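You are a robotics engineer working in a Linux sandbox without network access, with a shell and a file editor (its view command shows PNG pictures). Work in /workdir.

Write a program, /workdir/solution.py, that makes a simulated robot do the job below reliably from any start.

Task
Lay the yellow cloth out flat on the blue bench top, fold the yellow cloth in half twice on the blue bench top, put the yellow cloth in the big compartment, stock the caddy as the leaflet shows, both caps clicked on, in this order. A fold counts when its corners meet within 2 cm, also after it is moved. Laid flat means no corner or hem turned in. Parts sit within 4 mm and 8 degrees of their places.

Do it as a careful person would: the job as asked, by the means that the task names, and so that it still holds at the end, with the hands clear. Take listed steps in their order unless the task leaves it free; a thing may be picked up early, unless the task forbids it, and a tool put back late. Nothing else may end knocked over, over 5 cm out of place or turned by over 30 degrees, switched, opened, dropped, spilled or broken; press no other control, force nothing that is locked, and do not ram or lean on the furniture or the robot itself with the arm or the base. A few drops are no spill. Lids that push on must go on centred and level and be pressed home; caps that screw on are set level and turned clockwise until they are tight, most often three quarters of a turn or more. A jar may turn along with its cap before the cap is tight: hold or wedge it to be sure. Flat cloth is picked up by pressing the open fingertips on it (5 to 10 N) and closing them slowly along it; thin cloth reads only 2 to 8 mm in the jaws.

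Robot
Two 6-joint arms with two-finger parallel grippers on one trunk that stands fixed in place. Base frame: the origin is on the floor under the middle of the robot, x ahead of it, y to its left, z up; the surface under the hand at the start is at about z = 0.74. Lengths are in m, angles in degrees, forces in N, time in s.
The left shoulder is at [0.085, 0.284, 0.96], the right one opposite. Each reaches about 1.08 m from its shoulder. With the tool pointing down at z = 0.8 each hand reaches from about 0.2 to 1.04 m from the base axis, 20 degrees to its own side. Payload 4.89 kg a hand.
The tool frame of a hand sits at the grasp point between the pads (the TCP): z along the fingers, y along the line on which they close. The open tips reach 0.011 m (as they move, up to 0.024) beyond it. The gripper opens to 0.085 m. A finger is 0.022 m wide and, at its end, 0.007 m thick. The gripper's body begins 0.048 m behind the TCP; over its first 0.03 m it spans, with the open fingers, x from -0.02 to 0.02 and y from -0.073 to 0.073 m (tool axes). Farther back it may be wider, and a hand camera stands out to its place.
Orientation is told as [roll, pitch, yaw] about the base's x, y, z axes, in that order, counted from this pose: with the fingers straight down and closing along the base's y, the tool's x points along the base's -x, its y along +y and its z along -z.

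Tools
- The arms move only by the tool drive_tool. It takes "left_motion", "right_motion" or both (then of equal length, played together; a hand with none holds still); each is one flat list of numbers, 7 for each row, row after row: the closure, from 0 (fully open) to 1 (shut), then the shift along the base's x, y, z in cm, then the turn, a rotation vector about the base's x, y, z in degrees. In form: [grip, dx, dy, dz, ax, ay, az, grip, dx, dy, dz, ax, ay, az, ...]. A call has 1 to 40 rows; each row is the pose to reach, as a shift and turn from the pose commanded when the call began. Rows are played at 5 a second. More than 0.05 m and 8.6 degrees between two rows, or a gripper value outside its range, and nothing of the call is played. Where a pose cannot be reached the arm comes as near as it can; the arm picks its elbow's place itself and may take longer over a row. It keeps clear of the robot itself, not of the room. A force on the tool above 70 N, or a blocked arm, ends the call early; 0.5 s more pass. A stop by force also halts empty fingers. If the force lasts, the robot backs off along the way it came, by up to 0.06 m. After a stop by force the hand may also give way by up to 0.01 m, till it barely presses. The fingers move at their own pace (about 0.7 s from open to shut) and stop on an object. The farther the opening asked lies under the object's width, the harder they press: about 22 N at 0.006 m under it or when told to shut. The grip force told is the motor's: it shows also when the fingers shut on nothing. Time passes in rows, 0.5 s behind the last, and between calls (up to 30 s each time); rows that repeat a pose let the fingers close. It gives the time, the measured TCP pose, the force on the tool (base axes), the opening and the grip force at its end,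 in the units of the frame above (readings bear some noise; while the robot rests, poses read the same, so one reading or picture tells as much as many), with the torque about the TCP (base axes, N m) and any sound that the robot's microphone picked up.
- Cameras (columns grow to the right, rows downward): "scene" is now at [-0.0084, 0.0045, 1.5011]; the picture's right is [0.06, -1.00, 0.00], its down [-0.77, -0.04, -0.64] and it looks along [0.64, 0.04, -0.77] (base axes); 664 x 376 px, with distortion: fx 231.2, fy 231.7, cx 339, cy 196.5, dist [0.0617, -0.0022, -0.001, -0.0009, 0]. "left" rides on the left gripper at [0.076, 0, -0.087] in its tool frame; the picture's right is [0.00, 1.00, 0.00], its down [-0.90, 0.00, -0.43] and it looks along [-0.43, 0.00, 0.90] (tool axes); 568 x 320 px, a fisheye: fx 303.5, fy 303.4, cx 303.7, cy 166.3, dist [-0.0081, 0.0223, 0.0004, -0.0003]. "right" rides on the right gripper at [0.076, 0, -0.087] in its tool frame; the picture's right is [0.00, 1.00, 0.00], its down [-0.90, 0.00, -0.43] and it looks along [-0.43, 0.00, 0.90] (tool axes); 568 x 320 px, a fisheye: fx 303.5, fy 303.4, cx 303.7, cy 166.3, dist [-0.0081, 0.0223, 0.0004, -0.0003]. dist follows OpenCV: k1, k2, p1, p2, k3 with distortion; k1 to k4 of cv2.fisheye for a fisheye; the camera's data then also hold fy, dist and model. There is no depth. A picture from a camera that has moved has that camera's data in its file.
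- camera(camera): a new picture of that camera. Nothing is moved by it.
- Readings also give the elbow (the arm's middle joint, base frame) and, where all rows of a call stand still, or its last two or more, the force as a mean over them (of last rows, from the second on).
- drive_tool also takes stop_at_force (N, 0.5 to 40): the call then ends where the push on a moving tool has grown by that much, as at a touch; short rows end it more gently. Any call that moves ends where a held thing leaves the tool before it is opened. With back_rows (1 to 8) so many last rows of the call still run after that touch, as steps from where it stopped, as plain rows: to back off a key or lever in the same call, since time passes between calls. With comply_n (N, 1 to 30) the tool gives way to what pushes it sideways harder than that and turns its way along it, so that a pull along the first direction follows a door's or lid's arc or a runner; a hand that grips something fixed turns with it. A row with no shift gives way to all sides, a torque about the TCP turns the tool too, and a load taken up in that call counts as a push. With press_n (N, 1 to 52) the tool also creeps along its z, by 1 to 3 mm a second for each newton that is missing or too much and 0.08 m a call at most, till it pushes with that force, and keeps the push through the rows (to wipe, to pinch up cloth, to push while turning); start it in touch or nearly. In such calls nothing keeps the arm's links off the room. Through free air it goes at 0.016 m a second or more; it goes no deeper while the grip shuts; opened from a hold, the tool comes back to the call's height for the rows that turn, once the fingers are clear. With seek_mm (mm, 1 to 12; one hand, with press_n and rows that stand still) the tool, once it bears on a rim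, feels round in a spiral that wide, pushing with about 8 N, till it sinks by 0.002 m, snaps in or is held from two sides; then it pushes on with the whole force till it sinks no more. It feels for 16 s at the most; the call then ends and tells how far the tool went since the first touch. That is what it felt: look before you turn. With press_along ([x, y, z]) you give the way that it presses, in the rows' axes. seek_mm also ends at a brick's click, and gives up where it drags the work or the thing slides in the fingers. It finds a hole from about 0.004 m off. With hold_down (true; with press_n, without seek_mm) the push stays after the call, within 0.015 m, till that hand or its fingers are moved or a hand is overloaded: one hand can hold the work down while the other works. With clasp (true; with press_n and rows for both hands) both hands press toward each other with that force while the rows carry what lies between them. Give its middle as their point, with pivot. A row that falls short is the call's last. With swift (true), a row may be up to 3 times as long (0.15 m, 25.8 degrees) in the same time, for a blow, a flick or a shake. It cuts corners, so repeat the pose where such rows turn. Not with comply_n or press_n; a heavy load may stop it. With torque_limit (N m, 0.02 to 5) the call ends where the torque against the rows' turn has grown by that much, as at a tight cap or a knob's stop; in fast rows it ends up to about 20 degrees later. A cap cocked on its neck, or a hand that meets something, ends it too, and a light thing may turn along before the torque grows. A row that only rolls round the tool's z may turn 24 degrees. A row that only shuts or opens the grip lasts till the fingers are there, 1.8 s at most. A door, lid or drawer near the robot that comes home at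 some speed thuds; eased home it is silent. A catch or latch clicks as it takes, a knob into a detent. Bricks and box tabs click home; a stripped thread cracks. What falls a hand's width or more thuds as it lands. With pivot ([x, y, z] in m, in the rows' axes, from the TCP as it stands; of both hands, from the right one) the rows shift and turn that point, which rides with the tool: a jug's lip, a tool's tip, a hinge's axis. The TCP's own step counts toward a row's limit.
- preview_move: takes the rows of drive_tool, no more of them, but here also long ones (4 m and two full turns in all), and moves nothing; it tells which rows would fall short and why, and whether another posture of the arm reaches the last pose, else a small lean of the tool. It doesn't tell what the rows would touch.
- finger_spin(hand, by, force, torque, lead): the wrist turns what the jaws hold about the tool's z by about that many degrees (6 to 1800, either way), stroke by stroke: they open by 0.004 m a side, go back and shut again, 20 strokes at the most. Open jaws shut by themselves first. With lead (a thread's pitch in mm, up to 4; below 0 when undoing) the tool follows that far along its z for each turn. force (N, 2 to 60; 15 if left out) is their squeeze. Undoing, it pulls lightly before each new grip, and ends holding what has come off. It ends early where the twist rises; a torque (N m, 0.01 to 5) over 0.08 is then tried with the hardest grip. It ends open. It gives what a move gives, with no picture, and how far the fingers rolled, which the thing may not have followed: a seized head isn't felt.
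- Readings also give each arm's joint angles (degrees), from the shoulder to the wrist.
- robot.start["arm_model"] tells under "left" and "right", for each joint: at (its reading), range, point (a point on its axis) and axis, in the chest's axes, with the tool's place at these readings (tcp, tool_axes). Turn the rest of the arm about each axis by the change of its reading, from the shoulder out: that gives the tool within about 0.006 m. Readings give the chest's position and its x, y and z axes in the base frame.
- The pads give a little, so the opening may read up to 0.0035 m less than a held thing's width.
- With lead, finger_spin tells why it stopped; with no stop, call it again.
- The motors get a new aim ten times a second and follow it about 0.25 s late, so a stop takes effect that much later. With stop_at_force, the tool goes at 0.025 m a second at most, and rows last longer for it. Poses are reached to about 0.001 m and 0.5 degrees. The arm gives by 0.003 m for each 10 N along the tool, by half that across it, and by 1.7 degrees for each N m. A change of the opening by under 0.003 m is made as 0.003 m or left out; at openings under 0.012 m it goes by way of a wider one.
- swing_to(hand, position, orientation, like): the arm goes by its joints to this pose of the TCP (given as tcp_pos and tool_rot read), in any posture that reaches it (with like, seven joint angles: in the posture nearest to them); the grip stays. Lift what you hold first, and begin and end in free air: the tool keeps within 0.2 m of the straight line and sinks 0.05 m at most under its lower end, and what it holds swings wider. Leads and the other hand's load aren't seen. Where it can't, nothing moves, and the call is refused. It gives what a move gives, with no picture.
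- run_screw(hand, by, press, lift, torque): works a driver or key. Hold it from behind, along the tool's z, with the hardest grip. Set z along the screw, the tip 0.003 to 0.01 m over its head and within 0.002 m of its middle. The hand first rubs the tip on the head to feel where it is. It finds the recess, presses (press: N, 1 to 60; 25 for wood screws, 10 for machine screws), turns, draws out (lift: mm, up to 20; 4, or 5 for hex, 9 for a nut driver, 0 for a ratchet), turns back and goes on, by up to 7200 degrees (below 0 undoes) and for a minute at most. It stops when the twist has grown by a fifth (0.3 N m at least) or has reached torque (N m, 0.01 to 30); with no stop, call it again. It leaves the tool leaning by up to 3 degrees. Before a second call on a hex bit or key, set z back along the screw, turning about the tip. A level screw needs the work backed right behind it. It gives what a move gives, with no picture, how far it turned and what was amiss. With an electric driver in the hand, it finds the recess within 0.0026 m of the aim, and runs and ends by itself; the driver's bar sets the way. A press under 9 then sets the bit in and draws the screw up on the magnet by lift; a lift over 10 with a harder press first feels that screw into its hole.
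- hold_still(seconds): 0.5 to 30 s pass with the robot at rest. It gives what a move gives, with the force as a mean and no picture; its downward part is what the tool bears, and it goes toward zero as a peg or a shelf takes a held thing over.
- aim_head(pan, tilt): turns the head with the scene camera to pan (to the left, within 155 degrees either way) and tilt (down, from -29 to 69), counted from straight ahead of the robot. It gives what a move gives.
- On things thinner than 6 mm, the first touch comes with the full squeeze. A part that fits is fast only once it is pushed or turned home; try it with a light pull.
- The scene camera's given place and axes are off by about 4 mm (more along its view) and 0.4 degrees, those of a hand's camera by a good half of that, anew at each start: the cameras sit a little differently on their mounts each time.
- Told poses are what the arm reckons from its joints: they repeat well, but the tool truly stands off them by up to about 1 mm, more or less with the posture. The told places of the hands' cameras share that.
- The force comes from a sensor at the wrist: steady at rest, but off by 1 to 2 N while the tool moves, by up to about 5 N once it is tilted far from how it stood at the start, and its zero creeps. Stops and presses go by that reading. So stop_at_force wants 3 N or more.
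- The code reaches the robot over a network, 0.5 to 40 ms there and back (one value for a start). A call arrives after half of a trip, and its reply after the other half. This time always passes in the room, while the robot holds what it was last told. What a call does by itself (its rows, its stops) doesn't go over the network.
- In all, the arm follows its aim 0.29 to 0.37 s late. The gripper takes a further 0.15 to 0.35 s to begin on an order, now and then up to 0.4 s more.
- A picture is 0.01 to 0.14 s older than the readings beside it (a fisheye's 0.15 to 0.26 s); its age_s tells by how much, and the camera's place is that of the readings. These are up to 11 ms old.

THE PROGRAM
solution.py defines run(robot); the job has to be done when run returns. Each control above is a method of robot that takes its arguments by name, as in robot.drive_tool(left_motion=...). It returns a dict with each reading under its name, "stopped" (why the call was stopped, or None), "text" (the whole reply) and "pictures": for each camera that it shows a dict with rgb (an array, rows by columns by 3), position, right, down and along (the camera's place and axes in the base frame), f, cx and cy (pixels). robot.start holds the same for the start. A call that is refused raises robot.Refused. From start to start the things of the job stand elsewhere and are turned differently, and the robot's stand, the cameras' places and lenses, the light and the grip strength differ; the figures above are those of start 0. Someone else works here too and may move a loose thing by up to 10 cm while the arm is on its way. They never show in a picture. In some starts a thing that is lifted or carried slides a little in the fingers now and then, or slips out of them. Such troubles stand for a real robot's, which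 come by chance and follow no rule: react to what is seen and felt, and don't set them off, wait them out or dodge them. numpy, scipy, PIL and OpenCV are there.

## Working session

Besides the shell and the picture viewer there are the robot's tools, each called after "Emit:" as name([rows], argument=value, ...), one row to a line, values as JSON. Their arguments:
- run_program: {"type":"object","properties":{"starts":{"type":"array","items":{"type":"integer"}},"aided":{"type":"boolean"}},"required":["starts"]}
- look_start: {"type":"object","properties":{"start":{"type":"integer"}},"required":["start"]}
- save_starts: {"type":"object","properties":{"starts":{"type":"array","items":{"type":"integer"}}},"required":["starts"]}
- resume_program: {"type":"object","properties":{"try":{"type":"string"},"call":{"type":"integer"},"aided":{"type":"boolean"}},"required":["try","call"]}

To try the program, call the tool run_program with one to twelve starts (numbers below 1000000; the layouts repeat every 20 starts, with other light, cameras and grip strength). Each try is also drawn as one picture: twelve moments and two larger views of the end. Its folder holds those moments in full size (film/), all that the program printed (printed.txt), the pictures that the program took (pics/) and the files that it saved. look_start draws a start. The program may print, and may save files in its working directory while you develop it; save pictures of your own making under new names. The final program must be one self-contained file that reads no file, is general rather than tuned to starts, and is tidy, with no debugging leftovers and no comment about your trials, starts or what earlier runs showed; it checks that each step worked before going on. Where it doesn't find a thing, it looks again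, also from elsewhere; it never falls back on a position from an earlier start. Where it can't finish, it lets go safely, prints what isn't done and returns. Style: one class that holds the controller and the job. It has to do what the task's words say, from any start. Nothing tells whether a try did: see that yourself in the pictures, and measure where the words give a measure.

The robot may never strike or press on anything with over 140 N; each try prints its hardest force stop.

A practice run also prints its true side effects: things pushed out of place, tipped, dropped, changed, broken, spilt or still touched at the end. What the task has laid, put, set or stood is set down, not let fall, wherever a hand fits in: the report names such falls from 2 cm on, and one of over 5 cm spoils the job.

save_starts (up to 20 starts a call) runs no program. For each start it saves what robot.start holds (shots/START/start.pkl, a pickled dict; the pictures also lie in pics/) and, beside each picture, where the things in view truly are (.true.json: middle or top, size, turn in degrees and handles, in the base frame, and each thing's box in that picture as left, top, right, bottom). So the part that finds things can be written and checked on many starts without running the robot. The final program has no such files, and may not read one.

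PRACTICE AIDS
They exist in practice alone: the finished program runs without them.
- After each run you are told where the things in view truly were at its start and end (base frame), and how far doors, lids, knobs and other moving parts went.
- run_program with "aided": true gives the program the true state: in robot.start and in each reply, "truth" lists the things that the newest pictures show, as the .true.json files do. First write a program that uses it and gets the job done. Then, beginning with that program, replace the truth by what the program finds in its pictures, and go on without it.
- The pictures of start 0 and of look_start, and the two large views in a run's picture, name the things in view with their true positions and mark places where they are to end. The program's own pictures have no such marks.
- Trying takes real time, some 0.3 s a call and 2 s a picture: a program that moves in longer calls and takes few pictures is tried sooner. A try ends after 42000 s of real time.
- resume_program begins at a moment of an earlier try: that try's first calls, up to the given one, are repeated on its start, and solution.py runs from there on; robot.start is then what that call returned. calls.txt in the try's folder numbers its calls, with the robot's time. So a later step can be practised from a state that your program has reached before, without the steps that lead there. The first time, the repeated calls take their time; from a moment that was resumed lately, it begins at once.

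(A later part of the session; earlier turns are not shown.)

```bash
cd /workdir; cat src/20_clothvis.py; cat dev/tail.py dev/common.py
```

```text
# ---------------------------------------------------------------- seeing the cloth

def yellowness(rgb):
    """Above 0 on yellow, about 0 on grey and below 0 on blue, whatever the brightness."""
    r, g, b = np.moveaxis(rgb, -1, 0)
    return (np.minimum(r, g) - b) / (r + g + b + 30)


def is_bench(rgb, blueness=0.055):
    r, g, b = np.moveaxis(rgb, -1, 0)
    return ((b - r) / (r + g + b + 30) > blueness) & (g > r) & (b > 25)


def cloth_mask(rgb, step):
    """The cloth in a picture from above with cells of this size."""
    smooth = cv2.GaussianBlur(rgb, (0, 0), max(0.5, 0.0008 / step))
    yellow = yellowness(smooth)
    hue = smooth[..., 1] / (smooth[..., 0] + 1)
    parts = [m for m in blobs((yellow > 0.17) & (hue > 0.55), 0.0006 / step ** 2) if np.median(hue[m]) > 0.62]
    if not parts:
        return np.zeros(yellow.shape, bool)
    main = max(parts, key=lambda m: m.sum() * min(np.median(hue[m]) - 0.6, 0.1))
    near = grown(main, max(1, 0.003 / step))
    return ndimage.binary_fill_holes(main | (near & (yellow > 0.09)))


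def outline(grid, mask):
    """The mask's outer edge, anticlockwise, with a point every millimetre."""
    found = cv2.findContours(mask.astype(np.uint8), cv2.RETR_EXTERNAL, cv2.CHAIN_APPROX_NONE)[0]
    edge = max(found, key=len)[:, 0, ::-1] * grid.step + grid.corner
    edge = ndimage.gaussian_filter1d(edge, 1.0, axis=0, mode="wrap")
    if np.sum(edge[:, 0] * np.roll(edge[:, 1], -1) - edge[:, 1] * np.roll(edge[:, 0], -1)) < 0:
        edge = edge[::-1]
    edge = np.vstack([edge, edge[:1]])
    run = np.r_[0, np.cumsum(np.linalg.norm(np.diff(edge, axis=0), axis=1))]
    marks = np.arange(0, run[-1], 0.001)
    return np.stack([np.interp(marks, run, edge[:, k]) for k in range(2)], -1)


def fit_line(points):
    """A line through the points: a point on it, its direction (first to last) and the worst miss."""
    middle = points.mean(0)
    direction = np.linalg.eigh((points - middle).T @ (points - middle))[1][:, 1]
    direction = direction * np.sign(direction @ (points[-1] - points[0]) + 1e-12)
    return middle, direction, float(np.abs((points - middle) @ across(direction)).max())


def crossing(p, u, q, v):
    return p + u * ((q - p) @ across(v)) / (u @ across(v) + 1e-12)


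def outline_corners(edge, bare):
    """The pointed places of an outline. bare(points) tells where the cloth is seen to end."""
    count, span = len(edge), 10
    back, forth = unit(np.roll(edge, span, 0) - edge), unit(np.roll(edge, -span, 0) - edge)
    angle = np.degrees(np.arctan2(forth[:, 0] * back[:, 1] - forth[:, 1] * back[:, 0], (back * forth).sum(1))) % 360
    outside = edge + 0.005 * unit((np.roll(edge, -2, 0) - np.roll(edge, 2, 0)) @ [[0, -1], [1, 0]])
    free = bare(outside) > 0.5
    corners = []
    for i in np.flatnonzero((angle < 140) & (angle <= ndimage.minimum_filter1d(angle, 17, mode="wrap"))):
        if free[(i + np.arange(-9, 10)) % count].mean() < 0.75:
            continue
        arms = []
        for side in (1, -1):
            points = edge[(i + side * np.arange(3, 28)) % count]
            length = 9
            while length + 3 < len(points) and fit_line(points[:length + 3])[2] < 0.001 + 0.012 * length / 1000:
                length += 3
            arms.append(fit_line(points[:length])[:2])
        (p, u), (q, v) = arms
        opening = math.degrees(math.atan2(across(u) @ v, u @ v)) % 360
        tip = crossing(p, u, q, v) if 25 < opening < 155 else edge[i]
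        blunt = float(np.linalg.norm(edge[(i + np.arange(-6, 7)) % count] - tip, axis=1).min())
        corners.append(SimpleNamespace(at=tip if blunt < 0.004 else edge[i], inward=unit(u + v), angle=opening))
    return corners


def picture_corners(view, grid):
    """The cloth's mask, where there is none for sure, and its outline's corners, as one picture shows them."""
    mask = cloth_mask(from_above(view, grid), grid.step)
    bare = (read_picture(view.valid, project(view, at_height(grid.xy, BENCH_Z))) > 0.9) & ~mask
    return mask, bare, outline_corners(outline(grid, mask), lambda p: read_map(grid, bare, p)) if mask.any() else []


def sight_lines_meet(first, p, second, q):
    """Where the lines from two cameras to points of the bench come closest, and how close."""
    u, v = unit(xyz(p, BENCH_Z) - first.origin), unit(xyz(q, BENCH_Z) - second.origin)
    s, t = np.linalg.lstsq(np.stack([u, -v], 1), second.origin - first.origin, rcond=None)[0]
    a, b = first.origin + s * u, second.origin + t * v
    return (a + b) / 2, dist(a, b)


def see_cloth(views, centre):
    """The cloth's footprint and pointed places, with their heights, from two pictures."""
    grid = make_grid(centre, 0.3, 0.001)
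    (mask_a, bare_a, corners_a), (mask_b, bare_b, corners_b) = (picture_corners(v, grid) for v in views)
    parts = blobs((mask_a | mask_b) & ~bare_a & ~bare_b, 1500)
    if not parts:
        return None
    pairs = []
    for a, b in itertools.product(corners_a, corners_b):
        point, miss = sight_lines_meet(views[0], a.at, views[1], b.at)
        height = point[2] - BENCH_Z
        if miss < 0.004 and -0.008 < height < 0.06 and a.inward @ b.inward > 0.75:
            pairs.append((miss + 0.05 * abs(height), a, b, point))
    corners, used = [], set()
    for _, a, b, point in sorted(pairs, key=lambda pair: pair[0]):
        if id(a) not in used and id(b) not in used:
            used |= {id(a), id(b)}
            corners.append(SimpleNamespace(at=point[:2], inward=unit(a.inward + b.inward),
                                           odds=true_corner_odds((a.angle + b.angle) / 2, point[2] - BENCH_Z)))
    mask, edge = parts[0], outline(grid, parts[0])
    centre = grid.xy[mask].mean(0)
    for angle in range(0, 360, 30):
        tip = edge[np.argmax(edge @ way(angle))]
        if all(dist(tip, corner.at) > 0.03 for corner in corners):
            near = grid.xy[mask & (np.linalg.norm(grid.xy - tip, axis=-1) < 0.03)]
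            corners.append(SimpleNamespace(at=tip, inward=unit(near.mean(0) - tip), odds=0.0))
    return SimpleNamespace(grid=grid, mask=mask, edge=edge, corners=corners, centre=centre, quad=fit_quad(edge),
                           spread=mask.sum() * (grid.step / CLOTH) ** 2)


def true_corner_odds(angle, height):
    """How likely a pointed place is one of the cloth's own corners: those tend to be sharp and to lie low."""
    return 1 / (1 + math.exp(0.055 * (angle - 90) + 260 * np.clip(height, 0, 0.012) - 1.1))


def fit_quad(edge):
    """Four straight sides for an outline: their corners, anticlockwise, and how far the outline strays from them."""
    corners = cv2.boxPoints(cv2.minAreaRect(np.float32(1000 * edge))).astype(float) / 1000
    if across(corners[1] - corners[0]) @ (corners[2] - corners[1]) < 0:
        corners = corners[::-1]
    for _ in range(2):
        lines = []
        for a, b in zip(corners, np.roll(corners, -1, 0)):
            along, inward = seen_from(np.r_[a, heading(b - a)], edge).T
            points = edge[(np.abs(along / dist(a, b) - 0.5) < 0.4) & (np.abs(inward) < 0.03)]
            if len(points) < 0.5 * dist(a, b) / 0.001:
                return None
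            lines.append(fit_line(points))
        corners = np.array([crossing(*before[:2], *line[:2]) for before, line in zip(lines[-1:] + lines, lines)])
    return SimpleNamespace(corners=corners, sides=np.linalg.norm(np.roll(corners, -1, 0) - corners, axis=1),
                           wavy=max(line[2] for line in lines),
                           blunt=np.linalg.norm(edge - corners[:, None], axis=-1).min(1))


def corners_from(cloth, facing):
    """The corners of the cloth's outline, anticlockwise, beginning with the side that faces a direction."""
    corners = cloth.quad.corners
    return np.roll(corners, -np.argmax(unit(np.roll(corners, -1, 0) - corners) @ across(facing)), 0)


def reach_of(cloth, start, direction, breadth=0.012):
    """Where the cloth ends on a track that leads from a place in a direction."""
    along, aside = seen_from(np.r_[start, heading(direction)], cloth.edge).T
    return start + along[np.abs(aside) < max(breadth, np.abs(aside).min() + 0.004)].max() * direction


def drift_seen(view, end, direction):
    """How far the cloth's outline has gone in a direction from where it ended, as a picture shows it; nil where it doesn't."""
    track = np.arange(-0.016, 0.016, 0.0002)[:, None] * direction
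    yellow = yellowness(read_picture(view.rgb, project(view, at_height(end + track, BENCH_Z + 0.002)))) > 0.1
    return track[np.flatnonzero(yellow).max()] if yellow.any() and not yellow[-1] else np.zeros(2)


def is_flat(cloth, leeway):
    """Tells if the cloth lies flat, no corner or hem turned in; the more leeway, the more its tips may curl."""
    quad = cloth.quad
    return (quad is not None and cloth.spread > 0.992 - 0.003 * leeway
            and quad.sides.min() > CLOTH - 0.007 - 0.001 * leeway and np.ptp(quad.sides) < 0.01 + 0.0008 * leeway
            and quad.blunt.max() < 0.0065 + 0.0013 * leeway and quad.wavy < 0.0045 + 0.001 * leeway)


def is_halved(cloth):
    """Tells if the outline is that of a cloth folded once; the end that overhangs the bench may droop."""
    quad = cloth.quad
    if quad is None or quad.wavy > 0.014:
        return False
    excess = np.sort(quad.sides) - CLOTH * np.array([0.5, 0.5, 1, 1])
    return -0.02 < excess.min() and excess.max() < 0.017


def is_quartered(cloth, raised=0.0):
    """Tells if the outline is as square and as small as corners that meet leave it; lying raised, it looks larger."""
    quad = cloth.quad
    return (quad is not None and quad.wavy < 0.007 and np.ptp(quad.sides) < 0.02
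            and abs(quad.sides.max() / (1 + raised / SURVEY_HEIGHT) - CLOTH / 2) < 0.013)


def runs_along(cloth, a, b):
    """The share of the straight line between two places that follows the cloth's outline."""
    line = np.linspace(a, b, 20)
    return float((np.linalg.norm(line[:, None] - cloth.edge[::3], axis=-1).min(1) < 0.009).mean())


def has_moved(cloth, view, spot):
    """Tells if a picture shows the cloth's outline near a spot elsewhere than it was."""
    grid = make_grid(spot, 0.08, 0.002)
    top, was = from_above(view, grid, BENCH_Z + 0.003), read_map(cloth.grid, cloth.mask, grid.xy) > 0.5
    seen = read_picture(view.valid, project(view, at_height(grid.xy, BENCH_Z + 0.003))) > 0.9
    return bool(shrunk(seen & np.where(was, is_bench(top), yellowness(top) > 0.17), 3).sum() > 25)


# ================= DEV ONLY =================
import os, time, sys, pickle, traceback
START = int(os.getcwd().split('start')[-1]) if 'start' in os.getcwd() else 0
LOG = open('log.txt', 'w', buffering=1) if 'runs' in os.getcwd() else sys.stdout
def log(*a): print(*a, file=LOG)
def f3(v, n=3): return '[' + ' '.join(f'{x:.{n}f}' for x in np.ravel(v)) + ']'
class Proxy:
    def __init__(s, r):
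        s.r = r; s.start = r.start; s.Refused = r.Refused; s.n = 0; s.truth = {}; s.keep(r.start); s.t0 = time.time(); s.npic = 0; s.last = None; s.lc = ''; s.show = True
    def keep(s, rep):
        for t in rep.get('truth', []) or []: s.truth[t['name']] = t
    def cloth(s):
        t = s.truth.get('yellow cloth')
        if not t: return ''
        c = np.array(t['own_corners']); c[:, 2] -= 0.74
        return 'cloth ' + ''.join(f3(x * 1000, 0) for x in c) + f" open {t['lies_open']} top {1000*(t['top_z']-.74):.0f}"
    def __getattr__(s, name):
        def call(**kw):
            rep = getattr(s.r, name)(**kw); s.n += 1; s.keep(rep)
            who = sys._getframe(1); names = []
            while who:
                if who.f_code.co_name not in ('drive', 'follow', 'move', 'run', '<module>', 'look', '<listcomp>', '<genexpr>', 'exp', 'g', 'travel', 'carry') and 'solution' in who.f_code.co_filename: names.append(who.f_code.co_name)
                who = who.f_back
            tag = '<'.join(names[:2])
            if name == 'camera':
                s.npic += 1
                pickle.dump(dict(pic=rep['pictures'][kw['camera']], cam=kw['camera'], truth=dict(s.truth), tag=tag, reading=getattr(s,'last',None)), open(f'p{s.n:03d}.pkl', 'wb'))
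                log(f'#{s.n} camera {kw["camera"]} {tag}')
            elif 't' in rep:
                s.last = {k: v for k, v in rep.items() if k not in ('pictures', 'truth', 'text')}
                hs = [h for h in HANDS if h + '_motion' in kw or kw.get('hand') == h] or list(HANDS)
                extra = [f'{k}: {str(v)[:110]}' for k, v in rep.items() if k not in s.start and k not in ('truth', 'pictures') and 'joints allow' not in k and 'mean force' not in k]
                log(f'#{s.n} t{rep["t"]} {tag}', *[f'{h[0].upper()}{f3(rep[h+"_tcp_pos"],4)}{f3(rep[h+"_tool_rot"],0)} F{f3(rep[h+"_wrist_force"],1)} T{f3(rep[h+"_ft_torque"],2)} g{1000*rep[h+"_finger_gap"]:.1f}/{rep[h+"_grasp_force"]:.0f}' for h in hs],
                    ('STOP ' + rep['stopped'][:90]) if rep['stopped'] else '', *extra)
                c = s.cloth()
                if c != getattr(s, 'lc', '') and getattr(s,'show',True): log('      ', c)
                s.lc = c
            return rep
        return call
def run(robot):
    p = Proxy(robot); job = CaddyJob(p)
    try: exp(job, p)
    except Exception: log(traceback.format_exc()); print(traceback.format_exc()[-90:])
    log('wall', round(time.time() - p.t0))
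RUN = int(os.path.basename(os.getcwd())[:3]) if 'runs' in os.getcwd() else 0
def corners(p): return np.array(p.truth['yellow cloth']['own_corners'])
def pinch2(j, G, opening, press=7, slow=0, h=0.83):
    j.travel({k:(xyz(at,BENCH_Z+TIP+0.015),yawed(y),closure(opening)) for k,(at,y) in G.items()},h)
    j.follow({k:(xyz(at,BENCH_Z+TIP+0.003-0.011*(opening/0.085)**2.5),) for k,(at,y) in G.items()},step=0.005)
    seq=[opening,opening]+(list(np.arange(opening-slow,0.0135,-slow)) if slow else [])+[0,0]
    j.drive({k:[(closure(o),j.pos[k],j.rot[k]) for o in seq] for k in G},press_n=press)
TN={'tube cap':'swab tube cap'}
def st(p,n):
    t=p.truth.get(TN.get(n,n))
    return f"{n}: {f3(np.array(t['centre'])*1000,0)} z{t['foot_top_z']} tilt {t['tilt']}" if t else n+' ?'
def spy(name, fmt=lambda r: ''):
    f=globals()[name]
    def g(*a,**k):
        t0=time.process_time(); r=f(*a,**k); log('   ..',name,fmt(r),'%.1fs'%(time.process_time()-t0)); return r
    globals()[name]=g
def spym(j,name,fmt=str):
    f=getattr(j,name)
    def g(*a,**k):
        r=f(*a,**k); log('  >',name,*[x for x in a if isinstance(x,str)],'->',fmt(r)); return r
    setattr(j,name,g)
def spread(p):
    if 'yellow cloth' not in p.truth: return ''
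    C=corners(p); D=np.linalg.norm(C[:,None]-C[None],axis=-1); return f3(D[np.triu_indices(4,1)]*1000,0)+' z'+f3((C[:,2]-.74)*1000,0)+' open %.2f'%p.truth['yellow cloth']['lies_open']
def near(p,q):
    if 'yellow cloth' not in p.truth: return f3(q*1000,0)
    d=np.linalg.norm(corners(p)[:,:2]-q,axis=1); return 'c%d+%.0f'%(d.argmin(),d.min()*1000)
def watch(j,p):
    def sv(c):
        if c is None: return None
        q=c.quad
        return '%.2f '%c.spread+('' if q is None else f3(q.sides*1000,0)+' wavy %.1f blunt %.1f '%(q.wavy*1000,q.blunt.max()*1000))+'| '+spread(p)
    spym(j,'survey_cloth',sv)
    spym(j,'choose_hold',lambda r:r and ' '.join(near(p,g[0])+'(%.0f)'%yaw_of(r[1][h]) for h,g in r[0].items())+(' whole' if r[3] else '')+(' far' if r[2][0]>0 else ' near'))
    spym(j,'pinch',lambda r:f'{r} {j.gap("left")*1000:.1f} {j.gap("right")*1000:.1f}')
    spym(j,'pull_taut',lambda r:'%.3f'%dist(j.tip_of('left'),j.tip_of('right')))
    spym(j,'lay_down',lambda r:f'{r} {j.gap("left")*1000:.1f} {j.gap("right")*1000:.1f}')
    spym(j,'choose_zone',lambda r:f3(j.zone)+' edge %.3f'%j.bench_edge)
    for n in ('shake_out','fold_once','fold_again','stow','lower_in','in_place','click_on','put_back','find_parts','carry_over','calibrate','find_caddy'): spym(j,n)
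    for n in ('pick_up','take_aim'): spym(j,n,lambda r:None if r is None else f3(r*1000,1))
    spy('fit_caddy',lambda r:f3(r[0],4)+f3(r[1]*1000,1)+'%.2f'%r[2]); spy('has_moved',str)
def restore(j,run):
    L=open(f'/workdir/runs/{run}/log.txt').read().split('\n'); import re
    fits=[[np.array(x.split(),float) for x in re.findall(r'\[([^\]]*)\]',l)] for l in L if '.. fit_caddy' in l]
    j.caddy=fits[1][0]; j.trim={'left':fits[1][1]/1000,'right':fits[2][1]/1000}
    j.zone=np.array([l for l in L if 'choose_zone ->' in l][0].split('[')[1].split(']')[0].split(),float); j.free[:]=True; j.bench_edge=float([l for l in L if 'choose_zone ->' in l][0].split()[-1])
def cs(p): return ''.join(f3((c-[0,0,.74])*1000,0) for c in corners(p))
def p_edge(run): return pickle.load(open(f'/workdir/runs/{run}/p034.pkl','rb'))['truth']['blue bench top']['top'][0]-0.392
def tips(j): return ' tips '+''.join(f3(j.tip_of(h)*1000-[0,0,740],0) for h in HANDS)
def mx(p): return ' max %.0f'%(1000*np.linalg.norm(corners(p)[:,None]-corners(p),axis=-1).max())
def watch2(j,p,pics=True):
    G=lambda:f'{j.gap("left")*1e3:.1f} {j.gap("right")*1e3:.1f} '
    spym(j,'feel_edge',lambda r:'RES edge %.1f'%(1000*(j.bench_edge-p.truth['blue bench top']['top'][0]+.39)) if 'blue bench top' in p.truth else j.bench_edge)
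    spym(j,'can_follow'); spy('drift_seen',lambda r:f3(r*1000,1)); sc=j.scoop; ol=j.open_and_leave; ca=j.carry
    def scoop(hem):
        log('RES hem',f3(hem*1000,0),'over',f3(np.sort(j.bench_edge-corners(p)[:,0])[2:]*1000,0)); r=sc(hem); log('RES scoop',r,G(),cs(p),tips(j))
        if pics: j.look('right')
        return r
    def leave(hands,o,on=(0,0)):
        if np.any(on) or j.tip_of('left')[1]>j.zone[1]+.3: log('RES held',G(),cs(p),mx(p),tips(j))
        if pics and np.any(on) and on[1]<-.01: j.look('left'); j.look('right')
        return ol(hands,o,on)
    def carry(*a,**k):
        if sys._getframe(1).f_code.co_name in('fold_again','stow'):
            log('RES lift',G(),cs(p),tips(j))
            if pics: j.look('left')
        return ca(*a,**k)
    j.scoop=scoop; j.open_and_leave=leave; j.carry=carry
```

```bash
cd /workdir; cat src/40_motion.py; cat dev/e31.py; cat dev/e28.py; ls; ls runs 2>/dev/null | tail -30
```

```text
class CaddyJob:
    """The controller of both arms and the job that they do."""

    def __init__(self, robot):
        self.robot = robot
        self.reading = robot.start
        self.pos, self.rot = {}, {}
        self.grip = {hand: closure(self.gap(hand)) if self.gap(hand) > 0.01 else 1.0 for hand in HANDS}
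        for hand in HANDS:
            self.adopt_measured_pose(hand)
        self.clicks = 0
        self.trim = {hand: np.zeros(6) for hand in HANDS}
        self.white = None
        self.caddy = self.tray = None
        self.parts, self.stocked = {}, set()
        self.free_grid = make_grid((0.7, 0.0), (0.55, 0.8), 0.004)
        self.free = np.zeros(self.free_grid.shape, bool)
        self.zone = self.bench_edge = self.cloth_at = None
        self.laid_toward, self.lays = np.zeros(2), iter(range(LAYS))

    # ------------------------------------------------------------ readings

    def gap(self, hand):
        return self.reading[hand + "_finger_gap"]

    def force(self, hand):
        return np.array(self.reading[hand + "_wrist_force"], float)

    def measured(self, hand):
        return (np.array(self.reading[hand + "_tcp_pos"], float),
                Rotation.from_euler("xyz", self.reading[hand + "_tool_rot"], degrees=True))

    def adopt_measured_pose(self, hand):
        """Take the commanded pose from the readings, allowing for how the arm gives under a push."""
        pos, self.rot[hand] = self.measured(hand)
        force, fingers = self.force(hand), self.rot[hand].apply(-UP)
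        give = 0.00015 * (force + fingers * (force @ fingers))
        self.pos[hand] = pos - give if np.linalg.norm(force) > 2.5 else pos

    def look(self, camera):
        view = make_view(self.robot.camera(camera=camera)["pictures"][camera])
        if camera in HANDS:
            view = trimmed(view, self.trim[camera])
            view.valid = np.float32(~finger_shadow(view, *self.measured(camera), self.gap(camera)))
        if self.zone is None:
            top = cv2.GaussianBlur(from_above(view, self.free_grid), (0, 0), 0.6)
            self.free |= is_bench(top) | grown(cloth_mask(top, self.free_grid.step), 2)
        return view

    # ------------------------------------------------------------ moving

    def motion(self, hand, rows):
        return [float(number) for grip, pos, rot in rows
                for number in (grip, *(100 * (pos - self.pos[hand])), *(rot * self.rot[hand].inv()).as_rotvec(degrees=True))]

    def drive(self, rows, **options):
        """Play rows of (closure, position, rotation) for one or both hands; tells if all were played."""
        count = max(map(len, rows.values()))
        for first in range(0, count, 40):
            motions = {}
            for hand, poses in rows.items():
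                poses = (poses + poses[-1:] * count)[first:min(first + 40, count)]
                motions[hand + "_motion"] = self.motion(hand, poses)
                self.grip[hand], self.pos[hand], self.rot[hand] = poses[-1]
            self.reading = self.robot.drive_tool(**motions, **options)
            self.clicks += any(sound in str(self.reading.get("heard")) for sound in ("snap", "click"))
            cut_short = bool(self.reading["stopped"])
            for hand in rows:
                pos, rot = self.measured(hand)
                off, turned = dist(pos, self.pos[hand]), math.degrees((rot * self.rot[hand].inv()).magnitude())
                loaded = np.linalg.norm(self.force(hand)) > 2.5
                cut_short |= "press_n" not in options and (off > 0.008 + 0.01 * loaded or turned > 4)
                cut_short |= "approached as far as" in self.reading["text"]
                if cut_short or "press_n" in options or (not loaded and (off > 0.0015 or turned > 0.8)):
                    self.adopt_measured_pose(hand)
            if cut_short:
                for hand in rows:
                    self.adopt_measured_pose(hand)
                return False
        return True

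    def rows_through(self, stations, step=0.04):
        """Rows that lead the hands together through stations, each {hand: (position, rotation, closure)}."""
        now = {hand: (self.pos[hand], self.rot[hand], self.grip[hand]) for hand in set().union(*stations)}
        rows = {hand: [] for hand in now}
        for station in stations:
            goal = {hand: tuple(old if new is None else new
                                for old, new in itertools.zip_longest(now[hand], station.get(hand, ())))
                    for hand in now}
            turn = {hand: (goal[hand][1] * now[hand][1].inv()).as_rotvec(degrees=True) for hand in now}
            count = max(math.ceil(max(dist(goal[hand][0], now[hand][0]) / step, np.linalg.norm(turn[hand]) / 8, 0.5))
                        for hand in now)
            for hand, share in itertools.product(now, np.arange(1, count + 1) / count):
                rows[hand].append((goal[hand][2], now[hand][0] + share * (goal[hand][0] - now[hand][0]),
                                   Rotation.from_rotvec(share * turn[hand], degrees=True) * now[hand][1]))
            now = goal
        return rows

    def follow(self, *stations, step=0.04, **options):
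        """Lead the hands through stations; tells if they got to the last one."""
        return self.drive(self.rows_through(stations, step), **options)

    def move(self, hand, pos=None, rot=None, grip=None, **options):
        return self.follow({hand: (pos, rot, grip)}, **options)

    def route(self, goals, height):
        """Stations that take the hands up to a safe height, across and down to {hand: (position, rotation, closure)}."""
        stations = [{} for _ in range(4)]
        for hand, (pos, rot, *grip) in goals.items():
            ends = [(xyz(p, max(p[2], height)), r) for p, r in ((self.pos[hand], self.rot[hand]), (pos, rot))]
            yaws = [wrap(yaw_of(r) - arm_heading(hand, p)) + arm_heading(hand, p) for p, r in ends]
            leans = [(yawed(-yaw) * r).as_rotvec() for yaw, (_, r) in zip(yaws, ends)]
            for station, share in zip(stations, np.linspace(0, 1, 4)):
                place, yaw, lean = ((1 - share) * a + share * b for a, b in ((ends[0][0], ends[1][0]), yaws, leans))
                turn = within_reach(hand, place, yawed(yaw) * Rotation.from_rotvec(lean))
                station[hand] = (place, turn, *grip) if share else (place, turn)
        return stations + [goals, goals]

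    def can_follow(self, stations):
        """Tells if the arms can pass through stations without meeting each other or the body."""
        motions = {hand + "_motion": self.motion(hand, [(0.5, *station[hand][:2]) for station in stations]) for hand in stations[0]}
        return "fall short" not in self.robot.preview_move(**motions)["text"]

    def draw_back(self, hand, height):
        """Bring a hand a little toward its own shoulder, away from the other one and from the end of its reach."""
        home = xyz(ARM_BASE[hand][:2] + [0.4, 0.0], max(self.pos[hand][2], height))
        gently = {"step": 0.01, "stop_at_force": 12}
        self.move(hand, self.pos[hand] + 0.02 * UP + 0.02 * unit(home - self.pos[hand]), **gently)
        self.move(hand, xyz(self.pos[hand], home[2]), **gently)
        self.move(hand, self.pos[hand] + min(0.15, dist(home, self.pos[hand])) * unit(home - self.pos[hand]), **gently)

    def travel(self, goals, height):
        """Take the hands to their goals over a safe height; where they are held up, draw back and try again."""
        if self.follow(*self.route(goals, height)):
            return True
        for hand in HANDS:
            self.draw_back(hand, height)
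        return all(self.follow(*self.route({hand: goal}, height)) for hand, goal in goals.items())
import numpy as np, itertools
C={200:[[0.594, 0.226, 0.75], [0.585, 0.231, 0.749], [0.583, 0.232, 0.754], [0.592, 0.228, 0.749]],
202:[[0.638, 0.203, 0.769], [0.639, 0.196, 0.749], [0.64, 0.198, 0.752], [0.636, 0.194, 0.756]],
203:[[0.478, 0.219, 0.75], [0.474, 0.223, 0.758], [0.473, 0.226, 0.758], [0.477, 0.224, 0.749]],
204:[[0.541, 0.088, 0.751], [0.545, 0.089, 0.757], [0.544, 0.083, 0.759], [0.551, 0.093, 0.761]],
205:[[0.639, 0.254, 0.749], [0.638, 0.254, 0.756], [0.638, 0.25, 0.754], [0.638, 0.254, 0.751]],
206:[[0.537, 0.193, 0.749], [0.536, 0.193, 0.751], [0.53, 0.193, 0.755], [0.533, 0.207, 0.753]],
207:[[0.581, 0.094, 0.752], [0.579, 0.098, 0.753], [0.582, 0.101, 0.749], [0.581, 0.103, 0.75]],
208:[[0.582, 0.119, 0.756], [0.586, 0.119, 0.749], [0.587, 0.116, 0.755], [0.582, 0.12, 0.754]],
209:[[0.587, 0.106, 0.751], [0.584, 0.104, 0.752], [0.584, 0.104, 0.756], [0.588, 0.108, 0.749]],
210:[[0.49, 0.195, 0.769], [0.486, 0.189, 0.751], [0.486, 0.186, 0.753], [0.488, 0.185, 0.755]],
211:[[0.52, 0.153, 0.762], [0.522, 0.154, 0.759], [0.52, 0.153, 0.749], [0.545, 0.172, 0.767]]}
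for k,c in C.items():
    c=np.array(c)
    d3=[np.linalg.norm(a-b)*1e3 for a,b in itertools.combinations(c,2)]
    d2=[np.linalg.norm((a-b)[:2])*1e3 for a,b in itertools.combinations(c,2)]
    print(k,'3D',np.round(d3,0),round(max(d3),1),'2D',round(max(d2),1))
__name__='x'; exec(open('/workdir/dev/e25.py').read())
class Mock:
    Refused=RuntimeError
    def __init__(s,run):
        s.pic=pickle.load(open(f'/workdir/runs/{run}/p034.pkl','rb'))['pic']; s.start={'stopped':None,'text':''}; s.trace=[]
        for h in HANDS: s.start.update({h+'_tcp_pos':PARKED[h][0],h+'_tool_rot':[0,0,0],h+'_wrist_force':[0,0,0],h+'_finger_gap':.085})
        s.r=dict(s.start)
    def drive_tool(s,**k):
        s.r=dict(s.r)
        for h in HANDS:
            if h+'_motion' in k:
                m=np.reshape(k[h+'_motion'],(-1,7))[-1]; s.r[h+'_tcp_pos']=np.array(s.r[h+'_tcp_pos'])+m[1:4]/100
                s.r[h+'_tool_rot']=(Rotation.from_rotvec(m[4:],degrees=True)*Rotation.from_euler('xyz',s.r[h+'_tool_rot'],degrees=True)).as_euler('xyz',degrees=True); s.r[h+'_finger_gap']=max(.085*(1-m[0]),.0024)
        s.trace.append(' '.join(f3(np.array(s.r[h+'_tcp_pos'])*1000,0)+f3(s.r[h+'_tool_rot'],0) for h in HANDS)); return s.r
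    def camera(s,camera): return {'pictures':{camera:s.pic}}
    def preview_move(s,**k): return {'text':''}
def job(run):
    L,out,get=surveys(run); j=CaddyJob(Mock(run)); j.caddy=[[np.array(x.split(),float) for x in re.findall(r'\[([^\]]*)\]',l)] for l in L if '.. fit_caddy' in l][1][0]
    z=[l for l in L if 'choose_zone ->' in l][0]; j.zone=np.array(z.split('[')[1].split(']')[0].split(),float); j.free[:]=True; j.bench_edge=float(z.split()[-1]); return j,L,out,get
if len(sys.argv)<2:
  j,L,out,get=job('064_start161')
  for k,ns in out[4:14]:
    c=get(ns); j.laid_toward=way(180); r=j.choose_hold(c,[],False,True)
    print(ns,[ (np.linalg.norm(c.C[:,:2]-g[0],axis=1).argmin(),f3(r[1][h].as_euler('xyz',degrees=True),0)) for h,g in r[0].items()],r[2].round(),r[3])
  j,L,out,get=job('064_start169'); j.fold_again(get([146,148])); print(*j.robot.trace[-5:],sep='\n')
  j,L,out,get=job('064_start178'); j.fold_again(get([113,115])); print(*j.robot.trace[-3:-2],sep='\n'); j.stow(get([133,135])); print(*j.robot.trace[-4:],sep='\n')
__pycache__
build.sh
dev
pics
runs
shots
solution.py
src
start0
tmp
065_start189
065_start191
065_start192
065_start194
065_start195
065_start197
066_start184
067_start184
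068_start184
069_start184
070_start200
070_start201
070_start202
070_start203
070_start204
070_start205
070_start206
070_start207
070_start208
070_start209
070_start210
070_start211
071_start201
072_start211
073_start211
074_start211
075_start201
076_start211
077_start211
078_start211
```

```bash
cd /workdir; for r in 211 202 210; do echo == $r; wc -l runs/070_start$r/calls.txt; done; sed -n 250,275p runs/070_start211/calls.txt | cut -c1-150; grep -n "def hem_scoop" -A16 src/10_geom.py; grep -n "def lower_tip_at" -A10 src/10_geom.py; grep -n "def scooping" -A8 src/10_geom.py; grep -n "def tips_over" -A10 src/10_geom.py; grep -n "def tip_reach" -A6 src/10_geom.py; cat dev/cl2.py
```

```text
== 211
413 runs/070_start211/calls.txt
== 202
331 runs/070_start202/calls.txt
== 210
324 runs/070_start210/calls.txt
250 570.7 s preview_move
251 572.6 s drive_tool
252 579.1 s drive_tool
253 580.3 s drive_tool
254 582.2 s drive_tool
255 586.1 s drive_tool
256 586.1 s camera
257 588.6 s drive_tool
258 588.6 s camera
259 595.0 s drive_tool
260 600.2 s drive_tool
261 607.9 s drive_tool
262 610.4 s drive_tool
263 612.4 s drive_tool
264 615.9 s drive_tool
265 617.0 s drive_tool
266 618.2 s drive_tool
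267 624.1 s drive_tool
268 625.4 s drive_tool
269 631.2 s drive_tool
270 631.3 s camera
271 631.3 s camera
272 633.0 s drive_tool
273 634.2 s drive_tool
274 636.3 s drive_tool
275 642.6 s drive_tool
180:def hem_scoop(hem, openings=(0.082,), path=HEM_SCOOP):
181-    """The right hand's stations for getting in under the halved cloth's end."""
182-    return [{"right": lower_tip_at(xyz(hem + [0, aside], BENCH_Z + up), scooping(way(STRIP_HEADING), 52, 12), opening)}
183-            for aside, up in path for opening in openings]
184-
185-
186-def fold_scoop(corner, middle, facing, lean):
187-    """The left hand's stations for getting in under the corner of the outer fold and along it to its middle."""
188-    tips = [xyz(corner + [0, aside], BENCH_Z + up) for aside, up in FOLD_SCOOP]
189-    dip = [{"left": lower_tip_at(tip, scooping(way(92), lean), 0.032 / math.sin(math.radians(lean)))} for tip in tips]
190-    return dip + [{"left": lower_tip_at(tips[-1] + xyz(middle - corner, 0), scooping(facing, lean), 0.045)}]
191-
192-
193-# ---------------------------------------------------------------- cameras
194-
195-def finger_shadow(view, pos, rot, opening):
196-    """The pixels that a hand's own fingers hide."""
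175:def lower_tip_at(tip, rot, opening):
176-    """The pose and closure of a scooping hand that has its lower fingertip at a place."""
177-    return tip + rot.apply([0, -max(opening, 0.006) / 2, tip_reach(max(opening, 0.011))]), rot, closure(opening)
178-
179-
180-def hem_scoop(hem, openings=(0.082,), path=HEM_SCOOP):
181-    """The right hand's stations for getting in under the halved cloth's end."""
182-    return [{"right": lower_tip_at(xyz(hem + [0, aside], BENCH_Z + up), scooping(way(STRIP_HEADING), 52, 12), opening)}
183-            for aside, up in path for opening in openings]
184-
185-
170:def scooping(facing, lean, twist=0):
171-    """The rotation of a hand that leans over and points at a side of the cloth; a twist raises its camera."""
172-    return leaned(yawed(heading(facing) - 90), -facing, lean) * yawed(twist)
173-
174-
175-def lower_tip_at(tip, rot, opening):
176-    """The pose and closure of a scooping hand that has its lower fingertip at a place."""
177-    return tip + rot.apply([0, -max(opening, 0.006) / 2, tip_reach(max(opening, 0.011))]), rot, closure(opening)
178-
158:def tips_over(hand, tip, rot):
159-    """Like tips_at, but raised by as much as a leaning hand's lower fingertip sinks when it opens a little."""
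160-    rot = tips_at(hand, tip, rot)[1]
161-    return tips_at(hand, tip + 0.012 * np.abs(rot.inv().apply(UP)[:2]).sum() * UP, rot)
162-
163-
164-def lay_stations(ends, rots, forward, path, aside=0.0):
165-    """The hands' poses along a way of laying the cloth down, which leads forward to {hand: its end}."""
166-    return [{hand: tips_at(hand, xyz(end - back * forward + [0, aside], BENCH_Z + up), leaned(rots[hand], -forward, lean))
167-             for hand, end in ends.items()} for back, up, lean in path]
168-
84:def tip_reach(opening):
85-    """How far the fingertips reach beyond the TCP; they swing on an arc as they open."""
86-    return 0.0245 - 0.057 + math.sqrt(0.057 ** 2 - (opening / 2 - 0.0055) ** 2)
87-
88-
89-def hand_boxes(opening):
90-    """Boxes (low corner, high corner) that cover a hand that points down, from its TCP."""
from cl import *
tiles=[]
for run in sys.argv[1:]:
    S=surveys(run); row=[]
    for k,(a,b) in list(enumerate(S))[-4:]:
        cl,va,vb,c=cloth_of(a,b)
        q=cl.quad
        print(f'{run[-3:]} #{k} call {b["call"]} t {b["t"]:.0f} sp {cl.spread:.3f}', '' if q is None else f'sides {np.round(q.sides*1e3)} blunt {np.round(q.blunt*1e3,1)} wavy {q.wavy*1e3:.1f}')
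        half=0.18 if cl.spread>0.4 else 0.11
        g=make_grid(cl.centre,half,half/180)
        im=bgr(from_above(vb,g))[::-1,::-1].copy()
        cv2.putText(im,f'{run[-3:]} #{k} {cl.spread:.2f}',(3,14),0,0.5,(255,255,255),1)
        tiles.append(im)
sheet(tiles,4,'/workdir/tmp/cl.png')
```

```bash
cd /workdir; ls -la --time-style=full-iso runs/07[1-8]*/ -d
```

```text
drwxr-xr-x 4 agent agent 4096 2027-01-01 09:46:13.300585059 +0000 runs/071_start201/
drwxr-xr-x 4 agent agent 4096 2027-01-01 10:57:31.428392933 +0000 runs/072_start211/
drwxr-xr-x 4 agent agent 4096 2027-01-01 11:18:21.852336778 +0000 runs/073_start211/
drwxr-xr-x 4 agent agent 4096 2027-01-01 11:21:49.180327467 +0000 runs/074_start211/
drwxr-xr-x 4 agent agent 4096 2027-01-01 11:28:20.096309911 +0000 runs/075_start201/
drwxr-xr-x 4 agent agent 4096 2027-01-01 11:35:48.276289784 +0000 runs/076_start211/
drwxr-xr-x 4 agent agent 4096 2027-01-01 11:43:17.780269597 +0000 runs/077_start211/
drwxr-xr-x 4 agent agent 4096 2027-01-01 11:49:50.588251956 +0000 runs/078_start211/
```

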